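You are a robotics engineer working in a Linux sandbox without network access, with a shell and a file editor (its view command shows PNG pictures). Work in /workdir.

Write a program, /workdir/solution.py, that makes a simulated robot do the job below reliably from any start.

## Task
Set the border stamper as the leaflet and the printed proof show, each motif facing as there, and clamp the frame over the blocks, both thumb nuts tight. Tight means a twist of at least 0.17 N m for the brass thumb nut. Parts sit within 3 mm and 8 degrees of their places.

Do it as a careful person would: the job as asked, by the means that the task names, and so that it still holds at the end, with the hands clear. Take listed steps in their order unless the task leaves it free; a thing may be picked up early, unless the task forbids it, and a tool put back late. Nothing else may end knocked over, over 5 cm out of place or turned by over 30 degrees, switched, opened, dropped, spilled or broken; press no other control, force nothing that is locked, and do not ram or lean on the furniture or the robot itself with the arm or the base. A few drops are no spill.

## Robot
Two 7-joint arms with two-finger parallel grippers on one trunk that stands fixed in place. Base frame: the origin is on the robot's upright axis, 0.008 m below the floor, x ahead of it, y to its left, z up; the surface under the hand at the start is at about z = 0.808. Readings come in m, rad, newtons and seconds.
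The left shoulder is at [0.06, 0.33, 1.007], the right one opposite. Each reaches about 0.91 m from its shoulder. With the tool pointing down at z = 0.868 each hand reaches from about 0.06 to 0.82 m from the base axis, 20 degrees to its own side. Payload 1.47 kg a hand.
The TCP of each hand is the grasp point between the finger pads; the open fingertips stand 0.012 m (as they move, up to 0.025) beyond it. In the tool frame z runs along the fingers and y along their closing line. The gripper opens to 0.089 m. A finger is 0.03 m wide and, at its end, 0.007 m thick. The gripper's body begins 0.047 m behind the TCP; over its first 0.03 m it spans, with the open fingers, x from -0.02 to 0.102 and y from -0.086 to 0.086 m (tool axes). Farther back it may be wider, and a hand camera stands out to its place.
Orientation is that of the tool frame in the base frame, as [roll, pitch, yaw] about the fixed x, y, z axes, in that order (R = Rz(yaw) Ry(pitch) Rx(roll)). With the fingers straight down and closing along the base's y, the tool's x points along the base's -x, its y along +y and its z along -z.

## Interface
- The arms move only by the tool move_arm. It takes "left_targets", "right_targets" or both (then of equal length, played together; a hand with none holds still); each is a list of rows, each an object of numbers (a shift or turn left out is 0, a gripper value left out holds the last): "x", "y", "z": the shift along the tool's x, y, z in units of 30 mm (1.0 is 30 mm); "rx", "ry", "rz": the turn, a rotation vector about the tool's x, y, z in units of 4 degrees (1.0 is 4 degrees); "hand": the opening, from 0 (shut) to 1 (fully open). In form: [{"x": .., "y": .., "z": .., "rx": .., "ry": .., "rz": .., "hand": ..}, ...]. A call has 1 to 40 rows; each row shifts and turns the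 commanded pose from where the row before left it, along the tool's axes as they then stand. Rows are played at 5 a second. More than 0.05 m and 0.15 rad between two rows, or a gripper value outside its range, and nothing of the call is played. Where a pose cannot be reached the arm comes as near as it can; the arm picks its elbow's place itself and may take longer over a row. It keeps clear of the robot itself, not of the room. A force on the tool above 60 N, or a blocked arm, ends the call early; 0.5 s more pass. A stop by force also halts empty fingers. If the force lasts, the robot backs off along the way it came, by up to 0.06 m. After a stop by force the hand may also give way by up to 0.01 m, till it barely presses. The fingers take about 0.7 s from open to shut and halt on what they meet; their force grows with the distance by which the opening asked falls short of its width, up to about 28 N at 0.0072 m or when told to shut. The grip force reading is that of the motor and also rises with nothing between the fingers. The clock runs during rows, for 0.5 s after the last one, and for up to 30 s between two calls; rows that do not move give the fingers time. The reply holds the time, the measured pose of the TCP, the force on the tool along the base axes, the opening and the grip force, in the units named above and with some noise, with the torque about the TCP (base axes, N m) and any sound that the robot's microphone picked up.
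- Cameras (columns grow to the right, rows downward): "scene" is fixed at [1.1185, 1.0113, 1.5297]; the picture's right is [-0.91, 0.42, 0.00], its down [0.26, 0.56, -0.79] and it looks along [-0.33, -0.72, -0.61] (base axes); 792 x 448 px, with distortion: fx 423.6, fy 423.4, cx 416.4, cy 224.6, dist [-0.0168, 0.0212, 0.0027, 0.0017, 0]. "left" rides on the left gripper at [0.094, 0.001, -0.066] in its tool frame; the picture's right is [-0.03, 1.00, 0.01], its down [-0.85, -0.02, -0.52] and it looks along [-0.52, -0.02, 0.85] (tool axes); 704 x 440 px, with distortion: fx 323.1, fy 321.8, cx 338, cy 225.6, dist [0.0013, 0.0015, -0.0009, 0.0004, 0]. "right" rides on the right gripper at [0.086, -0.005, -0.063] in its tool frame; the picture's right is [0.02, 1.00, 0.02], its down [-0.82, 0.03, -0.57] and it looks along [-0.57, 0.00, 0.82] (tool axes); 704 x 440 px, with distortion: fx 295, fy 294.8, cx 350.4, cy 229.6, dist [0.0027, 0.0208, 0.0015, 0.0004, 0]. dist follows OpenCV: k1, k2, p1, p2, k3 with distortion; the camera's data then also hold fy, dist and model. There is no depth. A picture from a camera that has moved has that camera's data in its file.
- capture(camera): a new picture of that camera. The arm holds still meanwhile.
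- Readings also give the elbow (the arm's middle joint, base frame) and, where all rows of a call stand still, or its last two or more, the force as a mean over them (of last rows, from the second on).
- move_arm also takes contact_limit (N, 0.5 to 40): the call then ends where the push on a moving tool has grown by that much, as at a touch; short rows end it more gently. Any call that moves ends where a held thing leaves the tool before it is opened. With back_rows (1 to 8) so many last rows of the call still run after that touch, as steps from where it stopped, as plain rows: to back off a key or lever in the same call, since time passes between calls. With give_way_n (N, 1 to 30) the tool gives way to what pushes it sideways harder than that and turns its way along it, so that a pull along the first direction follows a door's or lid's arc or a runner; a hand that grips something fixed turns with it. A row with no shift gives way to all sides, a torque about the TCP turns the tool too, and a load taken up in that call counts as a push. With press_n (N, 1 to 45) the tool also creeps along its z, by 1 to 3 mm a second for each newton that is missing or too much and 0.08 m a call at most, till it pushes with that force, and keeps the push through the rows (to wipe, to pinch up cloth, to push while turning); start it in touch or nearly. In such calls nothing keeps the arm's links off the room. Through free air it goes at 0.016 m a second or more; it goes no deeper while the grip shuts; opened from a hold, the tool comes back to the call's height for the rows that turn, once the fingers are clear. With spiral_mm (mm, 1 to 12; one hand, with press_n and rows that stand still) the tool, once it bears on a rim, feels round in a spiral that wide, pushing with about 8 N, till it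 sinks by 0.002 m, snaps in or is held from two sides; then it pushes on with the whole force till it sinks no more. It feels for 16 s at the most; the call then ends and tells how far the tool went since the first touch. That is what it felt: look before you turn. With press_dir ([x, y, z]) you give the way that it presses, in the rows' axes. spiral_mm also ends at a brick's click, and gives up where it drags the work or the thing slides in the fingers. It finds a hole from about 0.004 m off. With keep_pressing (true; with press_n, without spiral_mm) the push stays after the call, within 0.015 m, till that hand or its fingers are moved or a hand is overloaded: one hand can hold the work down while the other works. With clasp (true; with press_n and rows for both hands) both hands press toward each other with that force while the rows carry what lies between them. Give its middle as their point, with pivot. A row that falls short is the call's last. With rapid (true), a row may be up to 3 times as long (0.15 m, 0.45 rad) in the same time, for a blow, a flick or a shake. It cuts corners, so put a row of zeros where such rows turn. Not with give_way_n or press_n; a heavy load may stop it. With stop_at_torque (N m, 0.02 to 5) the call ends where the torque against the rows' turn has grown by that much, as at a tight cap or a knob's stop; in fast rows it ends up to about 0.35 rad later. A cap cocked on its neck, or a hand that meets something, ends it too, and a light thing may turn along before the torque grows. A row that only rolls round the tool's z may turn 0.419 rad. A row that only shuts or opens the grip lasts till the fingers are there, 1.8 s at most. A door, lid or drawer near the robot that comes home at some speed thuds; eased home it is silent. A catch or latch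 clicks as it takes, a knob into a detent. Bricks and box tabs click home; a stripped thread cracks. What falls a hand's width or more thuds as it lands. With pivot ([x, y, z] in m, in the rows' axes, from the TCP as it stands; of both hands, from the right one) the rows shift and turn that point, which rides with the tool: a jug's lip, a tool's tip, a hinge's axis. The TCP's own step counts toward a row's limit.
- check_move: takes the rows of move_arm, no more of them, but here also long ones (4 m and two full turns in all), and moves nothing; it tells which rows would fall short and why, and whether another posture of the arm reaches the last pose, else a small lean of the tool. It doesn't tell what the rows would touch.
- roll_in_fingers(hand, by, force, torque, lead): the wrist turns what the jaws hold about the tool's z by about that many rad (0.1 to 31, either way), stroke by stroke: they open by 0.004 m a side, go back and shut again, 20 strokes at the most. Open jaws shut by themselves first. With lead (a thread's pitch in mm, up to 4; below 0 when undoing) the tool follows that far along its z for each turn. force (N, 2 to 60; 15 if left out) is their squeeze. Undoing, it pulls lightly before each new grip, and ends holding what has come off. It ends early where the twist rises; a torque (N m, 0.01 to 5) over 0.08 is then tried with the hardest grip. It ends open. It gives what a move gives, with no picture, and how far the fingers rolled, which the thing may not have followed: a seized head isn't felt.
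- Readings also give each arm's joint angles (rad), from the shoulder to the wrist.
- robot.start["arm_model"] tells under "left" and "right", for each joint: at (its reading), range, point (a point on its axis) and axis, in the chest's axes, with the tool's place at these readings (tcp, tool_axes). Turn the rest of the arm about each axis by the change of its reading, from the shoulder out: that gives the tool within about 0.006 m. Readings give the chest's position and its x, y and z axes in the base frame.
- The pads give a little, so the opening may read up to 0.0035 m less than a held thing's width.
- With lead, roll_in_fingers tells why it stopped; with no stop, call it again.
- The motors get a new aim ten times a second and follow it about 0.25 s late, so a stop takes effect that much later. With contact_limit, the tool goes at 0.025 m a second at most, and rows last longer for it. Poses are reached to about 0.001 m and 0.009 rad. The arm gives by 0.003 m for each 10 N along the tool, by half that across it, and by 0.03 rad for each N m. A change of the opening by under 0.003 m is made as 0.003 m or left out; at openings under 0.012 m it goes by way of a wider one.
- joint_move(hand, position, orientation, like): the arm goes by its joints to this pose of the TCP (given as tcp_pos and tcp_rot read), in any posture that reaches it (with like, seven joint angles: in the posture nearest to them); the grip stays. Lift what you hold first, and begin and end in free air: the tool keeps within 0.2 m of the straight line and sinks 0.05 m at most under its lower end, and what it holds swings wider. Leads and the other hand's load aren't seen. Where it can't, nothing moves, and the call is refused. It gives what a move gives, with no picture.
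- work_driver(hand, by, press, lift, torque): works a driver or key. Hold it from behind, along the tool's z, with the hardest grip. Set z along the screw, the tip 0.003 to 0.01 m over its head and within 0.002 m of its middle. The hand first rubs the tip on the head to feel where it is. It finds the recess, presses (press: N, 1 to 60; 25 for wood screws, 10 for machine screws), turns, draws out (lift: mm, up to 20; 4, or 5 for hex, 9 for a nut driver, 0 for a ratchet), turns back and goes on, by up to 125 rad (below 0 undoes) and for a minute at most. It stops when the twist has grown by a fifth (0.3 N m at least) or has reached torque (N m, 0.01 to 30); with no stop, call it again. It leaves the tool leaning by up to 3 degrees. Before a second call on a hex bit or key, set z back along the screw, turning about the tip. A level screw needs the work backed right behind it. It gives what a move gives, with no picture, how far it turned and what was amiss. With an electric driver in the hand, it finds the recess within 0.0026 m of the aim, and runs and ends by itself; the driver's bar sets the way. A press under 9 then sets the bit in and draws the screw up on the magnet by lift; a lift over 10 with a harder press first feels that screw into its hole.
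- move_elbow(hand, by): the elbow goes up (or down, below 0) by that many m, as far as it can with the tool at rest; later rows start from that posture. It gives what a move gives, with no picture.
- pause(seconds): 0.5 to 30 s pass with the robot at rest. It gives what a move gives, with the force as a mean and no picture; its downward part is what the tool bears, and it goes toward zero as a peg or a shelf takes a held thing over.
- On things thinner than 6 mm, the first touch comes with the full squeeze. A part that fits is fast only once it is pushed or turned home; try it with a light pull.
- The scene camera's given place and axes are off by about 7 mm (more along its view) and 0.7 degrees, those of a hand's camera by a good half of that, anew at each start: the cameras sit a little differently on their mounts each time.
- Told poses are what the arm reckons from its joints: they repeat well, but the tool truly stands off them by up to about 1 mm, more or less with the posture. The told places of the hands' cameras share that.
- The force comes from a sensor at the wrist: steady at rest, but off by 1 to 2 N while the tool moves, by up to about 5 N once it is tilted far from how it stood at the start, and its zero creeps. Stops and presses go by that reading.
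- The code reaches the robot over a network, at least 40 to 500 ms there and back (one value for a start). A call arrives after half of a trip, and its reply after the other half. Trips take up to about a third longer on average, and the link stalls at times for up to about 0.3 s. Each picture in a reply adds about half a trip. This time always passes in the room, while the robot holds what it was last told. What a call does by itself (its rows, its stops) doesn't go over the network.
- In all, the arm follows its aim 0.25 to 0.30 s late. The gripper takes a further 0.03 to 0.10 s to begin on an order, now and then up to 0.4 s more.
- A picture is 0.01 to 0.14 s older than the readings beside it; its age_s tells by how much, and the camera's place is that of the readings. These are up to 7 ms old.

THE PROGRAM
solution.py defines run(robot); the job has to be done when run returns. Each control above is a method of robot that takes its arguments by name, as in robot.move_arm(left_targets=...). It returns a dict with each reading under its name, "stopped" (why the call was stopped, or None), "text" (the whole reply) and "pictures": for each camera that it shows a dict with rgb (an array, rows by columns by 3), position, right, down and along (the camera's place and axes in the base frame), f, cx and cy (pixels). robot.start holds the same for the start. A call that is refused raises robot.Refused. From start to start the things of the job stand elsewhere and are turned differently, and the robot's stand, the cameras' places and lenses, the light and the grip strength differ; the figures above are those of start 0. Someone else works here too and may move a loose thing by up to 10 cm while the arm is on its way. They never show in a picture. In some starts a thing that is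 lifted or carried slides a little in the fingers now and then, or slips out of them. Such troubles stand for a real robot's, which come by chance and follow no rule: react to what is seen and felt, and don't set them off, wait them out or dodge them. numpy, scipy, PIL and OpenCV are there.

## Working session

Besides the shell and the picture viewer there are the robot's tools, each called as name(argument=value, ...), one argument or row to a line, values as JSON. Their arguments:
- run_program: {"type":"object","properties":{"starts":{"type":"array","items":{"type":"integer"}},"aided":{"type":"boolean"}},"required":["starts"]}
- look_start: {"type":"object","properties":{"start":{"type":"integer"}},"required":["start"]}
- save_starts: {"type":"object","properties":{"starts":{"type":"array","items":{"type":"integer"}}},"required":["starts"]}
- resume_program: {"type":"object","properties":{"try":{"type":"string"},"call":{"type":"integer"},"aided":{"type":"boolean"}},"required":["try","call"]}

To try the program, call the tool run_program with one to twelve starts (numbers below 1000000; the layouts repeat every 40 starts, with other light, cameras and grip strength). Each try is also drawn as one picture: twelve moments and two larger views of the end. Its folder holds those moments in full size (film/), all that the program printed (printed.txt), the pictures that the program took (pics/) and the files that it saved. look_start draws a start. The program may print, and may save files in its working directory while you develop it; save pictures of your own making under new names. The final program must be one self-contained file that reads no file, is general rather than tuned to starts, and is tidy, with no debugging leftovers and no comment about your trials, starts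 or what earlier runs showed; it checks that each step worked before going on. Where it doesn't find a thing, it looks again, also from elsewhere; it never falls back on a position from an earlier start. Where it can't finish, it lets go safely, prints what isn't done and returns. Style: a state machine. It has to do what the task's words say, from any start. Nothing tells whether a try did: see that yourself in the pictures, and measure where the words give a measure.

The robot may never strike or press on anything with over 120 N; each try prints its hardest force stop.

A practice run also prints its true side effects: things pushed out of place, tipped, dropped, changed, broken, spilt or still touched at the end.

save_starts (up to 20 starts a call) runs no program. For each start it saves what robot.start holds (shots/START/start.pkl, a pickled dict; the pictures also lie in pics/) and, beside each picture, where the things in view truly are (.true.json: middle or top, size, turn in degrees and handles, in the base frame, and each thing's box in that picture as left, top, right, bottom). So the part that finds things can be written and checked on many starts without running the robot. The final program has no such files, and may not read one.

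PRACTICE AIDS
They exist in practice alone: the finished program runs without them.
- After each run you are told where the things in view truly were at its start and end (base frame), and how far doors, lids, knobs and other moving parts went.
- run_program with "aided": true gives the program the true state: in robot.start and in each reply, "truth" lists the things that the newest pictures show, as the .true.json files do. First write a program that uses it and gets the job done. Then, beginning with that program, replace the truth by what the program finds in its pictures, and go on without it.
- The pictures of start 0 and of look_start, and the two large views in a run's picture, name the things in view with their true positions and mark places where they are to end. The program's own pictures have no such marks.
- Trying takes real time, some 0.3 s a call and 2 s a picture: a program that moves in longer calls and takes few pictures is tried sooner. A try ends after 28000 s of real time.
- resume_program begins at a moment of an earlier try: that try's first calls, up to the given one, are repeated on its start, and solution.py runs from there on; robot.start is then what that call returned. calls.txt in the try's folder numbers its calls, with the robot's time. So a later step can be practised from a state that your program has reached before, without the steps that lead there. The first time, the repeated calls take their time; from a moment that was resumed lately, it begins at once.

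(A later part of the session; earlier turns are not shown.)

```bash
cd /workdir && wc -l src/* && cat src/10_base.py src/20_shapes.py src/30_view.py
```

```text
  162 src/10_base.py
  178 src/20_shapes.py
  176 src/30_view.py
  223 src/40_find.py
  223 src/50_hand.py
   93 src/60_bench.py
  257 src/70_plan.py
  359 src/80_work.py
  246 src/90_job.py
 1917 total
"""Sets the border stamper after its printed proof and clamps it with frame and thumb nuts.

Lengths are in metres and angles in radians; a pose is a 4 x 4 matrix in the base frame.
The file runs from geometry over seeing, moving and planning to the state machine, Job.
"""
import collections
import enum
import functools
import itertools
from dataclasses import dataclass

import cv2
import numpy as np
from scipy import ndimage
from scipy.spatial import cKDTree
from scipy.spatial.transform import Rotation

MM = 0.001
DEG = np.pi / 180
X, Y, Z = np.eye(3)


# ---------------------------------------------------------------- geometry

def unit(v):
    return v / np.maximum(np.linalg.norm(v, axis=-1, keepdims=True), 1e-12)


def dot(a, b):
    return (a * b).sum(-1)


def wrap(angle):
    return (angle + np.pi) % (2 * np.pi) - np.pi


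def shift(x=0.0, y=0.0, z=0.0):
    pose = np.eye(4)
    pose[:3, 3] = x, y, z
    return pose


def turn(vector):
    pose = np.eye(4)
    pose[:3, :3] = cv2.Rodrigues(np.array(vector, float))[0]
    return pose


def flat_pose(position, yaw):
    return shift(*position) @ turn(Z * yaw)


def inv(pose):
    return np.linalg.inv(pose)


def apply(pose, points):
    """Points through one pose, or through each pose of a stack."""
    moved = np.asarray(points) @ np.swapaxes(pose[..., :3, :3], -1, -2)
    return moved + (pose[:3, 3] if pose.ndim == 2 else pose[..., None, :3, 3])


def place_of(pose):
    return pose[..., :3, 3]


def yaw_of(pose):
    return np.arctan2(pose[..., 1, 0], pose[..., 0, 0])


def tilt_of(pose):
    return np.arccos(np.clip(pose[..., 2, 2], -1, 1))


def turn_of(pose):
    return Rotation.from_matrix(pose[:3, :3]).as_rotvec()


def gap(a, b):
    """Distance and angle between two poses."""
    step = inv(a) @ b
    return np.linalg.norm(place_of(step)), np.linalg.norm(turn_of(step))


def swing(a, b):
    """Rotation vector of the shortest turn from direction a to direction b."""
    axis = np.cross(a, b)
    if np.linalg.norm(axis) < 1e-9:
        return np.zeros(3) if a @ b > 0 else np.pi * unit(np.cross(a, np.roll(a, 1) + X))
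    return unit(axis) * np.arctan2(np.linalg.norm(axis), a @ b)


def lifted(pose, by):
    return shift(z=by) @ pose


def at_height(pose, z):
    return shift(z=z - pose[2, 3]) @ pose


def levelled(pose):
    return flat_pose(place_of(pose), yaw_of(pose))


def grid(*axes):
    return np.stack(np.meshgrid(*axes, indexing="ij"), -1).reshape(-1, len(axes))


@dataclass
class Box:
    """A box between two corners, given in the axes of a pose."""
    pose: np.ndarray
    low: np.ndarray
    high: np.ndarray

    @classmethod
    def slab(cls, length, width, bottom, top, x=0.0, y=0.0):
        return cls(np.eye(4), np.array([x - length / 2, y - width / 2, bottom]),
                   np.array([x + length / 2, y + width / 2, top]))

    def at(self, pose):
        return Box(pose @ self.pose, self.low, self.high)

    def centre(self):
        return apply(self.pose, (self.low + self.high) / 2)

    def corners(self):
        return apply(self.pose, grid(*zip(self.low, self.high)))

    def distance(self, points, axes=3):
        """Signed distance of points; with two axes, that from the box's outline."""
        local = apply(inv(self.pose), points)
        out = np.maximum(self.low - local, local - self.high)[..., :axes]
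        return np.linalg.norm(np.maximum(out, 0), axis=-1) + np.minimum(out.max(-1), 0)


def clearance(ours, theirs):
    """The least gap between two lists of boxes, along their separating axes; below 0 where they overlap."""
    (centres, axes, halves), (others, other_axes, other_halves) = (
        map(np.array, zip(*[(box.centre, box.pose[:3, :3].T, (box.high - box.low) / 2) for box in boxes]))
        for boxes in (ours, theirs))
    a, b = np.broadcast_arrays(axes[:, None], other_axes[None])
    crossed = np.cross(a[:, :, :, None], b[:, :, None]).reshape(*a.shape[:2], 9, 3)
    ways = np.swapaxes(np.concatenate([a, b, unit(crossed)], 2), 2, 3)
    apart = abs((others[None] - centres[:, None])[:, :, None] @ ways)
    spans = halves[:, None, None] @ abs(a @ ways) + other_halves[None, :, None] @ abs(b @ ways)
    return (apart - spans).max(-1).min()


def placed(boxes, pose):
    return [box.at(pose) for box in boxes]


class Setback(Exception):
    """A step did not work out; the job looks at the table anew and goes on from there."""


class Stuck(Exception):
    """The job cannot be finished."""


# ---------------------------------------------------------------- the things of the job

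def circle(radius, x=0.0, y=0.0, count=24):
    angles = np.linspace(0, 2 * np.pi, count, endpoint=False)
    return np.c_[np.cos(angles), np.sin(angles)] * radius / np.cos(np.pi / count) + (x, y)


def rectangle(length, width, x=0.0, y=0.0):
    return np.array([(1, 1), (-1, 1), (-1, -1), (1, -1)]) * (length / 2, width / 2) + (x, y)


def raised(outline, z):
    return np.c_[outline, np.full(len(outline), z)]


def blocked(points, rays, normals, offsets):
    """Which of the segments from the points along the rays pass through a convex solid."""
    rate = rays @ normals.T + 1e-12
    reach = (offsets - 0.2 * MM - points @ normals.T) / rate
    return np.where(rate < 0, reach, 0).max(-1) < np.where(rate > 0, reach, 1).min(-1)


class Shape:
    """The edges by which a thing is seen, and the solids that it is made of."""
    SIGHTS = unit(grid(*[np.arange(-6.0, 7)] * 3))

    def __init__(self, spacing, middle=0.0):
        self.spacing, self.middle = spacing, Z * middle
        self.points, self.ways, self.bulges = np.zeros((3, 0, 3))
        self.solids, self.boxes = [], []

    def line(self, path, bulge=(0, 0, 0)):
        """An edge; with a bulge, a line that shows only as the side of a round body."""
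        steps = np.diff(path, axis=0)
        ends = np.cumsum(np.linalg.norm(steps, axis=1))
        count = max(int(round(ends[-1] / self.spacing)), 1)
        along = (np.arange(count) + 0.5) * ends[-1] / count
        leg = np.searchsorted(ends, along)
        ways = unit(steps)[leg]
        self.points = np.r_[self.points, np.asarray(path)[leg + 1] - ways * (ends[leg] - along)[:, None]]
        self.ways = np.r_[self.ways, ways]
        self.bulges = np.r_[self.bulges, np.tile(bulge, (count, 1))]
        return self

    def rim(self, outline, z):
        ring = raised(np.r_[outline, outline[:1]], z)
        for path in zip(ring, ring[1:]) if len(outline) == 4 else [ring]:
            self.line(path)
        return self

    def solid(self, outline, bottom, top):
        normals = np.cross(unit(raised(np.roll(outline, -1, 0) - outline, 0)), Z)
        self.solids.append((np.r_[normals, [Z, -Z]], np.r_[dot(normals, raised(outline, 0)), top, -bottom]))
        self.boxes.append(Box(np.eye(4), np.r_[outline.min(0), bottom], np.r_[outline.max(0), top]))
        return self

    def walls(self, outline, bottom, top):
        for corner in outline:
            bulge = np.r_[unit(corner - outline.mean(0)), 0] * (len(outline) > 4)
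            self.line([np.r_[corner, bottom], np.r_[corner, top]], bulge)
        return self.rim(outline, bottom).rim(outline, top)

    def prism(self, outline, bottom, top):
        return self.walls(outline, bottom, top).solid(outline, bottom, top)

    def _sight_table(self):
        seen = abs(self.SIGHTS @ self.ways.T) < 0.95
        seen &= abs(unit(self.SIGHTS * (1, 1, 0)) @ self.bulges.T) < 0.131
        for solid in self.solids:
            seen &= ~np.array([blocked(self.points, sight, *solid) for sight in self.SIGHTS])
        return seen

    def shown(self, rays):
        """Which edge samples the thing itself leaves in sight along the rays."""
        index = (np.rint(unit(rays) * 6).astype(int) + 6) @ (169, 13, 1)
        return self._sight_table[index, np.arange(len(self.points))]


BED_LENGTH, BED_WIDTH, BED_TOP = 350 * MM, 56 * MM, 15 * MM
POCKETS, POCKET_FLOOR = np.arange(-4, 5) * 30 * MM, 11 * MM
STUDS, STUD_TOP = (-158 * MM, 158 * MM), 35 * MM
FLANGE, FLANGE_TOP, BODY, BODY_TOP, BLOCK_TOP = 26 * MM, 5 * MM, 20 * MM, 20.5 * MM, 23 * MM
FRAME_LENGTH, FRAME_WIDTH, FRAME_TOP = 346 * MM, 42 * MM, 8 * MM
NUT, COLLAR_TOP, NUT_TOP = 25 * MM, 5 * MM, 14.5 * MM
BOARD_TOP, REST_TOP = 8 * MM, 16 * MM
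PROOF_LENGTH, PROOF_WIDTH = 350 * MM, 105 * MM
CUP_TOP = 95 * MM


def motif_outlines():
    t = np.linspace(0, 2 * np.pi, 72, endpoint=False)
    heart = np.c_[16 * np.sin(t) ** 3, 13 * np.cos(t) - 5 * np.cos(2 * t) - 2 * np.cos(3 * t) - np.cos(4 * t) + 2.5]
    off = (t + np.pi / 4) % (np.pi / 2) - np.pi / 4
    petals = 5.3 * np.cos(off) + np.sqrt(3.9 ** 2 - (5.3 * np.sin(off)) ** 2)
    half_leaf = np.array([(8.8, 0.1), (0.4, 5), (-1.9, 5.7), (-3.9, 4.7), (-4.8, 2.8), (-4.3, 1), (-9, 1)])
    return {"heart": heart * (0.54, 0.57) * MM,
            "flower": np.c_[np.cos(t), np.sin(t)] * petals[:, None] * MM,
            "leaf": np.r_[half_leaf, half_leaf[::-1] * (1, -1)] * MM,
            "diamond": np.array([(5.1, 0), (0, 9.2), (-5.1, 0), (0, -9.2)]) * MM}


def block_shape(motif):
    shape = Shape(2.5 * MM, 11 * MM).prism(rectangle(FLANGE, FLANGE), 0, FLANGE_TOP)
    return shape.prism(rectangle(BODY, BODY), FLANGE_TOP, BODY_TOP).rim(motif, BLOCK_TOP)


def nut_shape():
    shape = Shape(2 * MM, 9 * MM).prism(circle(7 * MM), 0, COLLAR_TOP).prism(circle(NUT / 2), COLLAR_TOP, NUT_TOP)
    return shape.rim(circle(3.5 * MM), NUT_TOP).rim(circle(3.5 * MM), 0)


def bed_shape():
    shape = Shape(6 * MM, BED_TOP).prism(rectangle(BED_LENGTH, BED_WIDTH), 2 * MM, BED_TOP)
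    for x in POCKETS:
        shape.rim(rectangle(28 * MM, 28 * MM, x), BED_TOP)
    for x in STUDS:
        shape.prism(circle(3 * MM, x), BED_TOP, STUD_TOP - 2 * MM)
    return shape


def frame_shape():
    shape = Shape(5 * MM, 4 * MM).walls(rectangle(FRAME_LENGTH, FRAME_WIDTH), 0, FRAME_TOP)
    shape.walls(rectangle(265 * MM, 23 * MM), 0, FRAME_TOP)
    for side, x in zip((-1, 1), STUDS):
        shape.solid(rectangle(FRAME_LENGTH, 9.5 * MM, y=side * 16.25 * MM), 0, FRAME_TOP)
        shape.solid(rectangle(40 * MM, FRAME_WIDTH, side * 153 * MM), 0, FRAME_TOP)
        shape.rim(circle(3.5 * MM, x), FRAME_TOP)
    return shape


MOTIFS = motif_outlines()
SHAPES = {kind: block_shape(motif) for kind, motif in MOTIFS.items()}
SHAPES.update(nut=nut_shape(), bed=bed_shape(), frame=frame_shape())
SYMMETRY = {"heart": 1, "leaf": 1, "diamond": 2, "flower": 4, "frame": 2, "nut": 12}
HUES = {"heart": (-60, 22), "diamond": (22, 75), "leaf": (75, 180), "flower": (180, 280)}
LEAST_FIT, GOOD_FIT = 0.46, 0.6
UPRIGHT = 7 * DEG


def like_poses(kind, pose):
    """The poses in which a thing of that kind looks the same."""
    return [pose @ turn(Z * 2 * np.pi * k / SYMMETRY[kind]) for k in range(SYMMETRY[kind])]


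@dataclass(eq=False)
class Thing:
    kind: str
    pose: np.ndarray
    fit: float = 1.0

    @property
    def middle(self):
        return apply(self.pose, SHAPES[self.kind].middle)

    @property
    def points(self):
        return apply(self.pose, SHAPES[self.kind].points)

    @property
    def boxes(self):
        return [box.at(self.pose) for box in SHAPES[self.kind].boxes]


class Assembly:
    """Several things that are fitted to a picture as one shape."""

    def __init__(self, things):
        self.things, self.middle = things, things[0].middle
        self.points = np.concatenate([thing.points for thing in things])
        self.ways = np.concatenate([SHAPES[thing.kind].ways @ thing.pose[:3, :3].T for thing in things])
        self.ends = np.cumsum([len(thing.points) for thing in things])

    def shown(self, rays):
        return np.concatenate([SHAPES[thing.kind].shown(own @ thing.pose[:3, :3])
                               for thing, own in zip(self.things, np.split(rays, self.ends, -2))], -1)


# ---------------------------------------------------------------- pictures, and fitting shapes to them

def blur(image, sigma):
    return cv2.GaussianBlur(image, (0, 0), sigma)


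class View:
    """A picture, freed of distortion, with the pose of its camera and the fingers that stand in it."""

    def __init__(self, picture, camera, fingers=()):
        self.camera, self.fingers = camera, list(fingers)
        self.focal, self.centre = np.array([picture["f"], picture["fy"]]), np.array([picture["cx"], picture["cy"]])
        lens = np.r_[np.c_[np.diag(self.focal), self.centre], [Z]]
        size = picture["rgb"].shape[1::-1]
        source = cv2.initUndistortRectifyMap(lens, np.array(picture["dist"]), None, lens, size, cv2.CV_32FC2)[0]
        self.image = cv2.remap(np.float32(picture["rgb"]) / 255, source, None, cv2.INTER_CUBIC,
                               borderMode=cv2.BORDER_REPLICATE).clip(0, 1)
        self.framed = np.float32(((source > 3) & (source < np.subtract(size, 4))).all(-1))
        self.free = self.framed.copy()
        for box in self.fingers:
            outline = cv2.convexHull(np.int32(self.project(box.corners())))
            cv2.fillConvexPoly(self.free, outline, 0)
            cv2.polylines(self.free, [outline], True, 0, 7)
        self.field = edge_field(self.image)
        self._blurred = {0: self.field}

    def project(self, points):
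        local = apply(inv(self.camera), points)
        return local[..., :2] / np.maximum(local[..., 2:], 0.005) * self.focal + self.centre

    def ground(self, pixels, z):
        """The points at height z that the pixels show."""
        rays = raised((np.atleast_2d(pixels) - self.centre) / self.focal, 1) @ self.camera[:3, :3].T
        return place_of(self.camera) + rays * (z - self.camera[2, 3]) / np.minimum(rays[:, 2:], -1e-3)

    @staticmethod
    def sample(layer, pixels):
        spots = np.float32(pixels).clip(-9, 9999).reshape(len(np.atleast_2d(pixels)), -1, 2)
        return cv2.remap(layer, spots, None, cv2.INTER_LINEAR).reshape(pixels.shape[:-1] + layer.shape[2:])

    def shows(self, points, hiders=()):
        """Which points are in the picture and behind neither the fingers nor the other boxes."""
        seen = self.sample(self.framed, self.project(points)) > 0.9
        for box in self.fingers + list(hiders):
            local, eye = apply(inv(box.pose), points), apply(inv(box.pose), place_of(self.camera))
            seen &= ~blocked(local, eye - local, np.r_[np.eye(3), -np.eye(3)], np.r_[box.high, -box.low])
        return seen

    def edges(self, shape, poses):
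        """Pixels and normals of a shape's edge samples, and which of them the shape leaves in sight."""
        local = inv(self.camera) @ poses
        points, ways = apply(local, shape.points), shape.ways @ np.swapaxes(local[..., :3, :3], -1, -2)
        flat = points[..., :2] / np.maximum(points[..., 2:], 0.005)
        normals = unit(ways[..., :2] - flat * ways[..., 2:])[..., ::-1] * (1, -1)
        return flat * self.focal + self.centre, normals, shape.shown(-points @ local[..., :3, :3])

    def agreement(self, pixels, normals, sigma=0):
        """From 1 where the picture has an edge with that normal to -1 where it has one across it."""
        if sigma not in self._blurred:
            self._blurred[sigma] = blur(self.field, sigma)
        return dot(self.sample(self._blurred[sigma], pixels), doubled(normals))


def doubled(normals):
    """Directions by twice their angle, so that opposite ones are the same."""
    x, y = normals[..., 0], normals[..., 1]
    return np.stack([x * x - y * y, 2 * x * y], -1)


def channels(image):
    """Brightness and two colour differences, which are weighted up."""
    return image @ np.float32([[0.33, 0.33, 0.33], [1, -1, 0], [0.5, 0.5, -1]]).T


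def edge_field(image):
    """The doubled normal of the edge at each pixel, as long as the edge stands out from those around."""
    down, across = np.gradient(blur(channels(np.sqrt(image + 0.03)), 0.7), axis=(0, 1))
    strength = (across ** 2 + down ** 2).sum(-1)
    around = 0.5 * strength + blur(strength, 2.0) + 0.006 ** 2
    return doubled(np.stack([across, down], -1)).sum(2) / around[..., None]


def score(shape, poses, views, sigma=0, hiders=()):
    """How well the pictures bear out the shape's edges, at one pose or at each of a stack of nearby ones."""
    total, count = 0.0, 1e-6
    points = apply(poses.reshape(-1, 4, 4)[0], shape.points)
    for view in views:
        pixels, normals, seen = view.edges(shape, poses)
        seen = seen & view.shows(points, hiders)
        total = total + (view.agreement(pixels, normals, sigma) * seen).sum(-1)
        count = count + seen.sum(-1)
    return total / np.sqrt(count)


def likeness(shape, pose, views, hiders=()):
    """Correlation of the shape's edges with all edges within its outline; 0 if too little of it shows."""
    sums, share = np.full(3, 1e-9), 0.0
    for view in views:
        pixels, normals, seen = view.edges(shape, pose)
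        shown = view.shows(apply(pose, shape.points), hiders)
        if (seen & shown).sum() < 0.1 * seen.sum():
            continue
        inside, outline = np.zeros(view.free.shape, np.uint8), cv2.convexHull(np.int32(pixels[seen & shown] + 0.5))
        cv2.polylines(cv2.fillConvexPoly(inside, outline, 1), [outline], True, 1, 3)
        rows, columns = np.nonzero(inside)
        spots = np.c_[columns, rows]
        nearest = np.flatnonzero(seen)[cKDTree(pixels[seen]).query(spots)[1]]
        drawn = doubled(normals[nearest]) * np.exp(-dot(spots - pixels[nearest], normals[nearest]) ** 2 / 4)[:, None]
        drawn, found = drawn[shown[nearest]], view.field[rows, columns][shown[nearest]]
        sums += (drawn * found).sum(), (drawn ** 2).sum(), (found ** 2).sum()
        share += (seen & shown).sum() / seen.sum()
    return sums[0] / np.sqrt(sums[1] * max(sums[2], 0.5 * sums[1])) * min(share / 0.2, 1)


def nudged(poses, steps, middle):
    """Poses shifted along their own axes and turned about a point of theirs, by six numbers each."""
    steps = np.atleast_2d(steps)
    moves = np.tile(np.eye(4), (len(steps), 1, 1))
    moves[:, :3, :3] = Rotation.from_rotvec(steps[:, 3:]).as_matrix()
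    moves[:, :3, 3] = steps[:, :3] + middle - moves[:, :3, :3] @ middle
    return poses @ moves


def search(shape, seeds, views, spread, hiders=(), sigmas=(3, 2, 2, 1.4, 1, 1, 0, 0)):
    """The best pose near the seeds, by keeping the best of ever finer random steps."""
    chance = np.random.default_rng(0)
    poses = np.array(seeds).reshape(-1, 4, 4)
    for level, sigma in enumerate(sigmas):
        parents = poses[np.arange(max(300, 2 * len(poses))) % len(poses)]
        steps = chance.normal(size=(len(parents), 6)) * spread * 0.68 ** level
        poses = np.r_[poses, nudged(parents, steps, shape.middle)]
        poses = poses[np.argsort(-score(shape, poses, views, sigma, hiders))[:40 // (level + 1)]]
    return poses[0]


def edge_offsets(view, pixels, normals, reach):
    """How far along its normal the nearest clear edge lies from each pixel, and how clear it is."""
    steps = np.arange(-reach - 1, reach + 1.1, 0.5)
    spots = pixels[:, None] + steps[:, None] * normals[:, None]
    along = normals[:, None, ::-1] * (1, -1)
    profile = channels(sum(view.sample(view.image, spots + side * along) for side in (-1, 0, 1)) / 3)
    slope = np.linalg.norm(ndimage.gaussian_filter1d(profile, 1.0, axis=1, order=1, mode="nearest"), axis=-1)
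    before, here, after = slope[:, :-2], slope[:, 1:-1], slope[:, 2:]
    merit = np.sqrt(here) * (here >= np.maximum(before, after)) * np.exp(-(steps[1:-1] / reach) ** 2)
    best = np.arange(len(pixels)), merit.argmax(1)
    fine = (after - before)[best] / np.maximum((2 * here - before - after)[best], 1e-9) / 4
    offsets = steps[1:-1][best[1]] + fine.clip(-0.5, 0.5)
    clear = view.agreement(pixels + offsets[:, None] * normals, normals).clip(0, 1)
    return offsets, clear ** 2 * (merit[best] > 0)


def refine(shape, pose, views, spread, hiders=(), expected=None, reaches=(3, 2.5, 2, 1.5, 1.5, 1.5)):
    """Draws the shape's edges onto those in the pictures; spread tells how far it may be off the expected pose."""
    expected = pose if expected is None else expected
    trust = 1 / np.maximum(spread, 1e-6) ** 2
    for reach in reaches:
        off = shift(*-shape.middle) @ inv(expected) @ pose @ shift(*shape.middle)
        matrix, pull = np.diag(trust), -trust * np.r_[place_of(off), turn_of(off)]
        probes = apply(nudged(pose, np.eye(6) * 1e-5, shape.middle), shape.points)
        for view in views:
            pixels, normals, seen = view.edges(shape, pose)
            seen &= view.shows(probes[0], hiders)
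            if seen.any():
                offsets, weights = edge_offsets(view, pixels[seen], normals[seen], reach)
                slopes = dot(view.project(probes[:, seen]) - pixels[seen], normals[seen]) / 1e-5
                weighted = slopes * weights / (1 + (2 * offsets / reach) ** 2)
                matrix, pull = matrix + weighted @ slopes.T, pull + weighted @ offsets
        pose = nudged(pose, np.linalg.solve(matrix, pull), shape.middle)[0]
    return pose


def leeway(across=0.0, up=0.0, tilt=0.0, spin=0.0):
    """How far a pose may be off, in millimetres and degrees."""
    return np.array([across * MM, across * MM, up * MM, tilt * DEG, tilt * DEG, spin * DEG])
```

```bash
cd /workdir && cat src/80_work.py
```

```text
# ---------------------------------------------------------------- skills

WIDE, CLOSE = 0.85 * MM, 0.55 * MM    # what a pixel spans in a view of a region, and in one of a part
NUT_PITCH, NUT_TORQUE = 1.0, 0.26     # mm a turn, N m
FRAME_SEAT = POCKET_FLOOR + FLANGE_TOP
NUT_PERCH, NUT_SEAT = STUD_TOP - 5 * MM, FRAME_SEAT + FRAME_TOP
PECKS = [np.array([np.cos(2.4 * k), 0.55 * np.sin(2.4 * k)]) * k ** 0.6 * 0.6 * MM for k in range(28)]


class Worker:
    """Looks, takes, carries, fits, hauls and screws, with one hand at a time."""

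    def __init__(self, hands, bench):
        self.hands, self.hand, self.bench = hands, hands[0], bench
        self.planner = Planner(bench, hands)

    def travel(self, hand, goal, opening=None):
        if hand is not self.hand:
            self.travel(self.hand, self.hand.rest)
            self.hand = hand
        hand.move(*self.planner.route(hand, goal, opening), pace=0.025 if hand.load else 0.04, opening=opening)

    def rise(self):
        """Goes straight up, clear of the things on the table."""
        hand = self.hand
        by = np.clip(self.bench.home[2, 3] + 0.11 - hand.pose[2, 3], 0, HOVER)
        hand.move(lifted(hand.pose, by / 2), hand.arm.drawn_in(lifted(hand.pose, by)), pace=0.015)

    def look_round(self, target, fineness=WIDE, count=3):
        """Views of a point from different sides."""
        views = []
        for _ in range(count):
            outlook = self.planner.outlook(target, fineness, self.hand, views)
            if outlook:
                self.travel(*outlook, OPEN)
                views.append(self.hand.look())
        return views

    def note_parts(self, views, centre, size):
        """Replaces what is known of the loose parts in a square by what the views show."""
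        bench = self.bench
        square = flat_pose((*centre[:2], bench.home[2, 3]), yaw_of(bench.home))
        hiders = placed(bench.stamper_boxes(), bench.bed.pose) + (bench.frame.boxes if bench.frame else [])
        found = [part for part in find_parts(views, square, size, bench.level, hiders)
                 if all(np.linalg.norm(part.middle - bench.on_bed(key).middle) > 15 * MM for key in bench.mounted)]
        bench.loose = found + [
            part for part in bench.loose
            if not (abs(apply(inv(square), part.middle)).max() < size / 2 and views_of(part.middle, views))
            and all(np.linalg.norm(part.middle - other.middle) > 18 * MM for other in found)]

    def scan(self, centre, fineness):
        self.note_parts(self.look_round(centre, fineness), centre, 0.3 if fineness == WIDE else 0.08)

    def measure_bed(self, views, spread):
        bench = self.bench
        hiders = [box for key in bench.mounted for box in bench.on_bed(key).boxes] + bench.lying_boxes()
        bed = locate("bed", bench.bed.pose, views, spread, hiders)
        if bed.fit < LEAST_FIT:
            raise Setback("the bed is not where it was")
        bench.bed = bed

    def find_again(self, kind, near):
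        """The bed or the frame, wherever it has come to lie round a point."""
        for x, y in ((0, 0), (0.12, -0.05), (-0.12, -0.05)):
            centre = flat_pose((*near[:2], self.bench.home[2, 3]), yaw_of(self.bench.home)) @ shift(x, y)
            views = self.look_round(place_of(centre))
            for top in (24 * MM, 8 * MM, 45 * MM)[:3 * bool(views)]:
                thing = find_long(kind, views, lifted(centre, top), 0.6, 0.55, leeway(4, 5, 2, 1))
                if thing.fit > LEAST_FIT:
                    return thing
        raise Setback(f"the {kind} is not in sight")

    def refind_bed(self):
        """Measures the bed anew, and searches for it unless it lies flat near where it was."""
        bench = self.bench
        bench.bed.pose = self.planner.raised_bed(levelled(bench.bed.pose), 0)
        views = self.look_round(bench.bed.middle)
        try:
            self.measure_bed(views, leeway(4, 0.1, 0, 1))
        except Setback:
            bed = self.find_again("bed", bench.bed.middle)
            bed.pose = bed.pose @ turn(Z * np.pi * (bed.pose[:3, 0] @ bench.home[:3, 0] < 0))
            bench.bed = bed

    def measure_stowed_frame(self):
        """Finds just where the frame lies on its rests; once it is in the hand, its ends are out of sight."""
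        frame = self.bench.frame
        resting = at_height(levelled(frame.pose), self.bench.home[2, 3] + REST_TOP)
        self.bench.frame = locate("frame", resting, self.look_round(frame.middle), leeway(3, 0, 0, 1))
        if self.bench.frame.fit < LEAST_FIT:
            raise Setback("the frame is not on its rests")

    def inspect(self, keys):
        """Checks from several sides that mounted parts sit in their places; those that do not count as loose again."""
        bench = self.bench
        parts = {key: bench.on_bed(key) for key in keys}
        small = len(parts) == 1 and "frame" not in parts
        views = self.look_round(np.mean([part.middle for part in parts.values()], 0), CLOSE if small else 0.75 * MM)
        mounted = {key: bench.on_bed(key).boxes for key in bench.mounted}
        bed = refine(SHAPES["bed"], bench.bed.pose, views, leeway(2, 1, 0.2, 0.5), sum(mounted.values(), []))
        amiss = []
        for key, part in parts.items():
            hiders = placed(SHAPES["bed"].boxes, bed) + [box for other in mounted if other != key for box in mounted[other]]
            seat = bed @ bench.mounted[key].pose
            spread = leeway(1, 3, 1, 0.3) if key == "frame" else leeway(1.5, 1.5, 3, 3)
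            seen = locate(part.kind, seat, views, spread, hiders)
            if sits(seen, seat):
                bench.mounted[key].pose = inv(bed) @ refine(SHAPES[part.kind], seat, views, leeway(1, 0, 0, 2), hiders)
            else:
                amiss.append(part.kind)
                del bench.mounted[key]
                bench.remember(seen)
        if amiss:
            raise Setback(f"not in place: {', '.join(amiss)}")

    def confirm(self, thing, view):
        """Corrects a thing's pose by a last look from above, as it may have been moved."""
        hiders = self.bench.hiders(thing.middle, thing)
        if thing.kind == "frame":
            seen = locate("frame", thing.pose, [view], leeway(1.5, 0, 0, 0.5) * (0, 1, 1, 1, 1, 1), hiders)
        else:
            alike = ("diamond", "nut") if thing.kind in ("diamond", "nut") else (thing.kind,)
            spread = leeway(4, 0, 0, 8) if self.bench.stands(thing) else leeway(2, 2, 3, 3)
            seen = best(locate(kind, thing.pose, [view], spread, hiders) for kind in alike)
        if seen.fit < LEAST_FIT or seen.kind != thing.kind:
            raise Setback(f"the {thing.kind} is not where it was")
        if thing.kind == "nut":
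            seen.pose = seen.pose @ turn(Z * turn_of(inv(seen.pose) @ thing.pose)[2])
        thing.pose, thing.fit = seen.pose, seen.fit

    def take(self, thing, plan):
        """Picks a thing up as the plan says, which is asked again after the last look; gives the transfer."""
        transfer = plan()
        for looked in (False, True):
            if not transfer:
                raise Setback(f"there is no way to take the {thing.kind}")
            hand, opening = transfer.hand, transfer.grasp.width + SPARE
            above = lifted(thing.pose @ transfer.grasp.pose, HOVER)
            if not looked or hand is not self.hand or gap(hand.pose, above)[1] > 0.2:
                self.travel(hand, above, opening)
            if not looked:
                self.confirm(thing, hand.look())
                transfer = plan()
        self.close_on(thing, transfer.grasp)
        self.bench.forget(thing)
        self.rise()
        return transfer

    def take_one(self, things, plan):
        """Picks up that one of the things for which the plan is best."""
        def effort(thing):
            transfer = plan(thing)
            return transfer.cost + 2 * (not transfer.final) if transfer else np.inf

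        thing = min(things, key=effort)
        if thing.kind != "frame" and (thing.fit < GOOD_FIT or not self.bench.stands(thing)):
            self.scan(thing.middle, CLOSE)
            there = [part for part in self.bench.loose
                     if part.kind == thing.kind and np.linalg.norm(part.middle - thing.middle) < 22 * MM]
            if not there:
                raise Setback(f"the {thing.kind} is not where it was")
            thing = there[0]
        return self.take(thing, lambda: plan(thing))

    def put_aside(self, parts, shunned):
        """Moves one of the parts to a free spot outside the shunned boxes."""
        def plan(part):
            return self.planner.transfer(part, self.planner.rests(part, shunned), self.hand, shunned=shunned)

        self.put_down(self.take_one(parts, plan).pose)

    def fetch(self, kind, seat):
        """Takes a part for a seat on the bed and gives the seat as the part will take it.

        It gives None if it had to move a part first, to clear the bed or for a better grasp.
        """
        bench = self.bench
        over_bed = [Box.slab(BED_LENGTH, BED_WIDTH - 10 * MM, BED_TOP, 0.1).at(bench.bed.pose)]
        strays = [part for part in bench.loose if clearance(part.boxes, over_bed) < 0]
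        if strays:
            self.put_aside(strays, over_bed)
            return None
        things = [thing for thing in [*bench.loose, bench.frame] if thing and thing.kind == kind]
        if not things:
            raise Setback(f"a {kind} is missing")
        goals = [(bench.bed.pose @ pose, 0) for pose in like_poses(kind, seat)]
        transfer = self.take_one(things, lambda thing: self.planner.transfer(thing, goals, self.hand, mounting=True))
        if transfer.final:
            return inv(bench.bed.pose) @ transfer.pose
        self.put_down(transfer.pose)
        return None

    def close_on(self, thing, grasp):
        """Lowers the open fingers round a thing and grips it."""
        hand, tool = self.hand, thing.pose @ grasp.pose
        back = unit(Z - tool[2, 1] * tool[:3, 1])
        hand.move(shift(*back * 20 * MM) @ tool, pace=0.015, opening=grasp.width + SPARE)
        hand.settle(shift(*back * 20 * MM) @ tool, 0.7 * MM)
        if hand.feel(tool, force=5, pace=0.004) and gap(hand.pose, tool)[0] > 3.5 * MM:
            raise Setback(f"the fingers met something on their way to the {thing.kind}")
        hand.grip(0)
        if not -4 * MM < hand.opening - grasp.width < 2 * MM:
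            raise Setback(f"the fingers did not get hold of the {thing.kind}")
        hand.load = Thing(thing.kind, centred(inv(hand.pose) @ thing.pose, grasp.pose))

    def measure_load(self, view):
        """Finds how the load sits in the fingers, in which it may have slid or swung."""
        hand, kind = self.hand, self.hand.load.kind
        closing, expected = hand.load.pose[1, :3] ** 2, hand.pose @ hand.load.pose
        firm = search(SHAPES[kind], expected, [view], leeway(1.5))
        firm = fitted(kind, firm, [view], leeway(1, 0, 0, 0.3))
        slid = search(SHAPES[kind], expected, [view], np.r_[(1 - closing) * 4 * MM, closing * 8 * DEG])
        slid = fitted(kind, slid, [view], leeway(1.5, 1.5, 0.3, 0.3) + np.r_[0, 0, 0, closing * 5 * DEG])
        seen = slid if slid.fit > firm.fit + 0.06 else firm
        if seen.fit < 0.3:
            raise Setback(f"the {kind} does not sit in the fingers as it should")
        hand.load.pose = inv(hand.pose) @ seen.pose

    def let_go(self, spare=SPARE):
        hand = self.hand
        hand.load = None
        hand.grip(hand.opening + spare)
        self.rise()

    def free_hand(self, at_once=False):
        """Sets down what the hand may hold, at a free place or at once where it is, and gets clear of it."""
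        hand = self.hand
        hand.call("pause", seconds=1)
        if hand.holds and hand.load.kind != "bed" and not at_once:
            pose = self.planner.unloading(hand)
            if pose is not None:
                self.rise()
                self.put_down(pose)
                return
        if hand.holds:
            hand.feel(at_height(hand.pose, self.bench.home[2, 3]), force=10 if hand.load.kind == "bed" else 3)
        self.let_go()

    def put_down(self, pose):
        """Carries the load to a pose, sets it down by touch and lets go."""
        hand, load = self.hand, self.hand.load
        tool = pose @ inv(load.pose)
        self.travel(hand, lifted(tool, HOVER))
        hand.move(lifted(tool, 30 * MM), pace=0.015)
        hand.feel(lifted(tool, -12 * MM))
        hand.check_hold()
        if hand.pose[2, 3] - tool[2, 3] > 12 * MM:
            raise Setback(f"something lies where the {load.kind} was to go")
        thing = Thing(load.kind, hand.pose @ load.pose)
        if thing.kind != "frame" and tilt_of(pose) < 30 * DEG:
            upright = turn(swing(thing.pose[:3, 2], Z)) @ thing.pose
            thing = Thing(load.kind, flat_pose((*thing.middle[:2], self.bench.level(thing.middle)), yaw_of(upright)),
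                          float(tilt_of(pose) < UPRIGHT))
        self.bench.remember(thing)
        self.let_go()

    def mount(self, key, seat, depth):
        """Fits the load into a seat on the bed that is that deep, and lets go."""
        self.aim(seat, 38 * MM)
        self.fit_in(self.aim(seat, depth + 5 * MM), depth)
        self.bench.mounted[key] = Thing(self.hand.load.kind, seat)
        self.let_go()

    def aim(self, seat, height):
        """Holds the load that high over a seat on the bed and sees both in one picture; gives the seat's pose."""
        hand, bench = self.hand, self.bench
        self.travel(hand, lifted(bench.bed.pose @ seat @ inv(hand.load.pose), height))
        view = hand.look()
        hand.check_hold()
        self.measure_load(view)
        return self.sight_stamper(view) @ seat

    def sight_stamper(self, view):
        """The bed's pose by one near view of it and of all that is mounted on it."""
        hand, bench, spread = self.hand, self.bench, leeway(1, 0, 0, 0.25)
        stamper = Assembly([Thing("bed", np.eye(4)), *bench.mounted.values()])
        hiders = placed(bench.stamper_boxes(), bench.bed.pose) + (placed(hand.load.boxes, hand.pose) if hand.load else [])
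        return refine(stamper, search(stamper, bench.bed.pose, [view], spread, hiders, (3, 2, 1.4, 1)), [view], spread, hiders)

    def fit_in(self, goal, depth):
        """Lowers the load by touch, at the goal and then ever farther round it, till it sinks in by that depth.

        The arm strays a little on each way down, and by much the same each time; the next try allows for that.
        """
        hand, stray = self.hand, np.zeros(6)
        seated = goal @ inv(hand.load.pose)
        along = unit(seated[:3, 0] * (1, 1, 0))
        for x, y in PECKS:
            aimed = shift(*x * along + y * np.cross(Z, along)) @ seated
            tool = nudged(aimed, -stray, np.zeros(3))[0]
            clear = lifted(tool, depth + 3 * MM)
            hand.feel(at_height(hand.pose, clear[2, 3]), clear, lifted(tool, -3 * MM), force=2.2, pace=0.0012)
            hand.check_hold()
            if hand.pose[2, 3] - seated[2, 3] < depth - 1.8 * MM:
                hand.feel(at_height(hand.pose, seated[2, 3] - 3 * MM), force=6, pace=0.0015)
                if hand.pose[2, 3] - seated[2, 3] < 2 * MM:
                    return
            off = inv(at_height(aimed, hand.pose[2, 3])) @ hand.pose
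            stray += 0.6 * np.r_[place_of(off), turn_of(off)]
        raise Setback(f"the {hand.load.kind} did not go into its place")

    def haul(self, goal):
        """Slides the bed to a pose by its near end, and sees where it has come to lie."""
        bench = self.bench
        poses = self.planner.haul(bench.bed.pose, goal)
        cost, hand, grasp = self.planner.hauler(poses)
        if not np.isfinite(cost):
            raise Stuck("no hand can slide the bed")
        self.travel(hand, lifted(bench.bed.pose @ grasp.pose, HOVER), grasp.width + SPARE)
        self.measure_bed([hand.look()], leeway(1.5, 0, 0, 0.3))
        self.close_on(bench.bed, grasp)
        poses = self.planner.haul(bench.bed.pose, goal)
        stopped = hand.follow(list(poses[1:] @ inv(hand.load.pose)), contact_limit=25)
        bench.bed.pose = hand.pose @ hand.load.pose
        hand.check_hold()
        if stopped:
            raise Setback(f"the bed did not slide: {stopped}")
        self.let_go()
        self.refind_bed()
        if not np.less(gap(bench.bed.pose, poses[-1]), (12 * MM, 3 * DEG)).all():
            raise Setback("the bed has not come to lie where it should")

    def screw(self, stud):
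        """Starts the nut on its thread and runs it down till it is tight."""
        nut = self.bench.on_bed(stud)
        hold = grasp(NUT, COLLAR_TOP + 1.5 * MM, 0, 0)
        tool = nut.pose @ hold.pose
        hand = max(self.hands, key=lambda one: one.arm.ease(one.arm.plumb(place_of(tool))) + 0.3 * (one is self.hand))
        tool = hand.arm.plumb(place_of(tool)) @ turn(-Z * 1.7)
        self.travel(hand, lifted(tool, 30 * MM), NUT + SPARE)
        self.close_on(Thing("nut", tool @ inv(hold.pose)), hold)
        hand.load = None
        hand.rows([{"rz": 3.0}] * 16, press_n=4, stop_at_torque=0.12)
        rolled = 0.0
        while rolled < 70:
            stopped = hand.call("roll_in_fingers", hand=hand.name, by=15, force=15, torque=NUT_TORQUE, lead=NUT_PITCH)
            rolled += abs(hand.reading["fingers rolled"])
            if stopped:
                break
        self.let_go(4 * MM)
        self.bench.mounted[stud].pose[2, 3] = NUT_SEAT
        if "torque" not in (stopped or ""):
            del self.bench.mounted[stud]
            raise Setback("the nut has not come tight")


def centred(pose, grasp):
    """The pose in the tool's axes that a thing takes as the jaws square and centre it."""
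    point = apply(pose, place_of(grasp))
    return shift(*point * (1, 0, 1)) @ turn(swing((pose @ grasp)[:3, 1], Y)) @ shift(*-point) @ pose


def sits(part, seat):
    """Whether a part, as seen, is in a seat."""
    off = apply(inv(seat), part.middle) - SHAPES[part.kind].middle
    turned = tilt_of(part.pose) if part.kind == "nut" else min(gap(part.pose, pose)[1] for pose in like_poses(part.kind, seat))
    return part.fit > 0.35 and abs(off).max() < 2.4 * MM and turned < (2 if part.kind == "frame" else 6.5) * DEG
```

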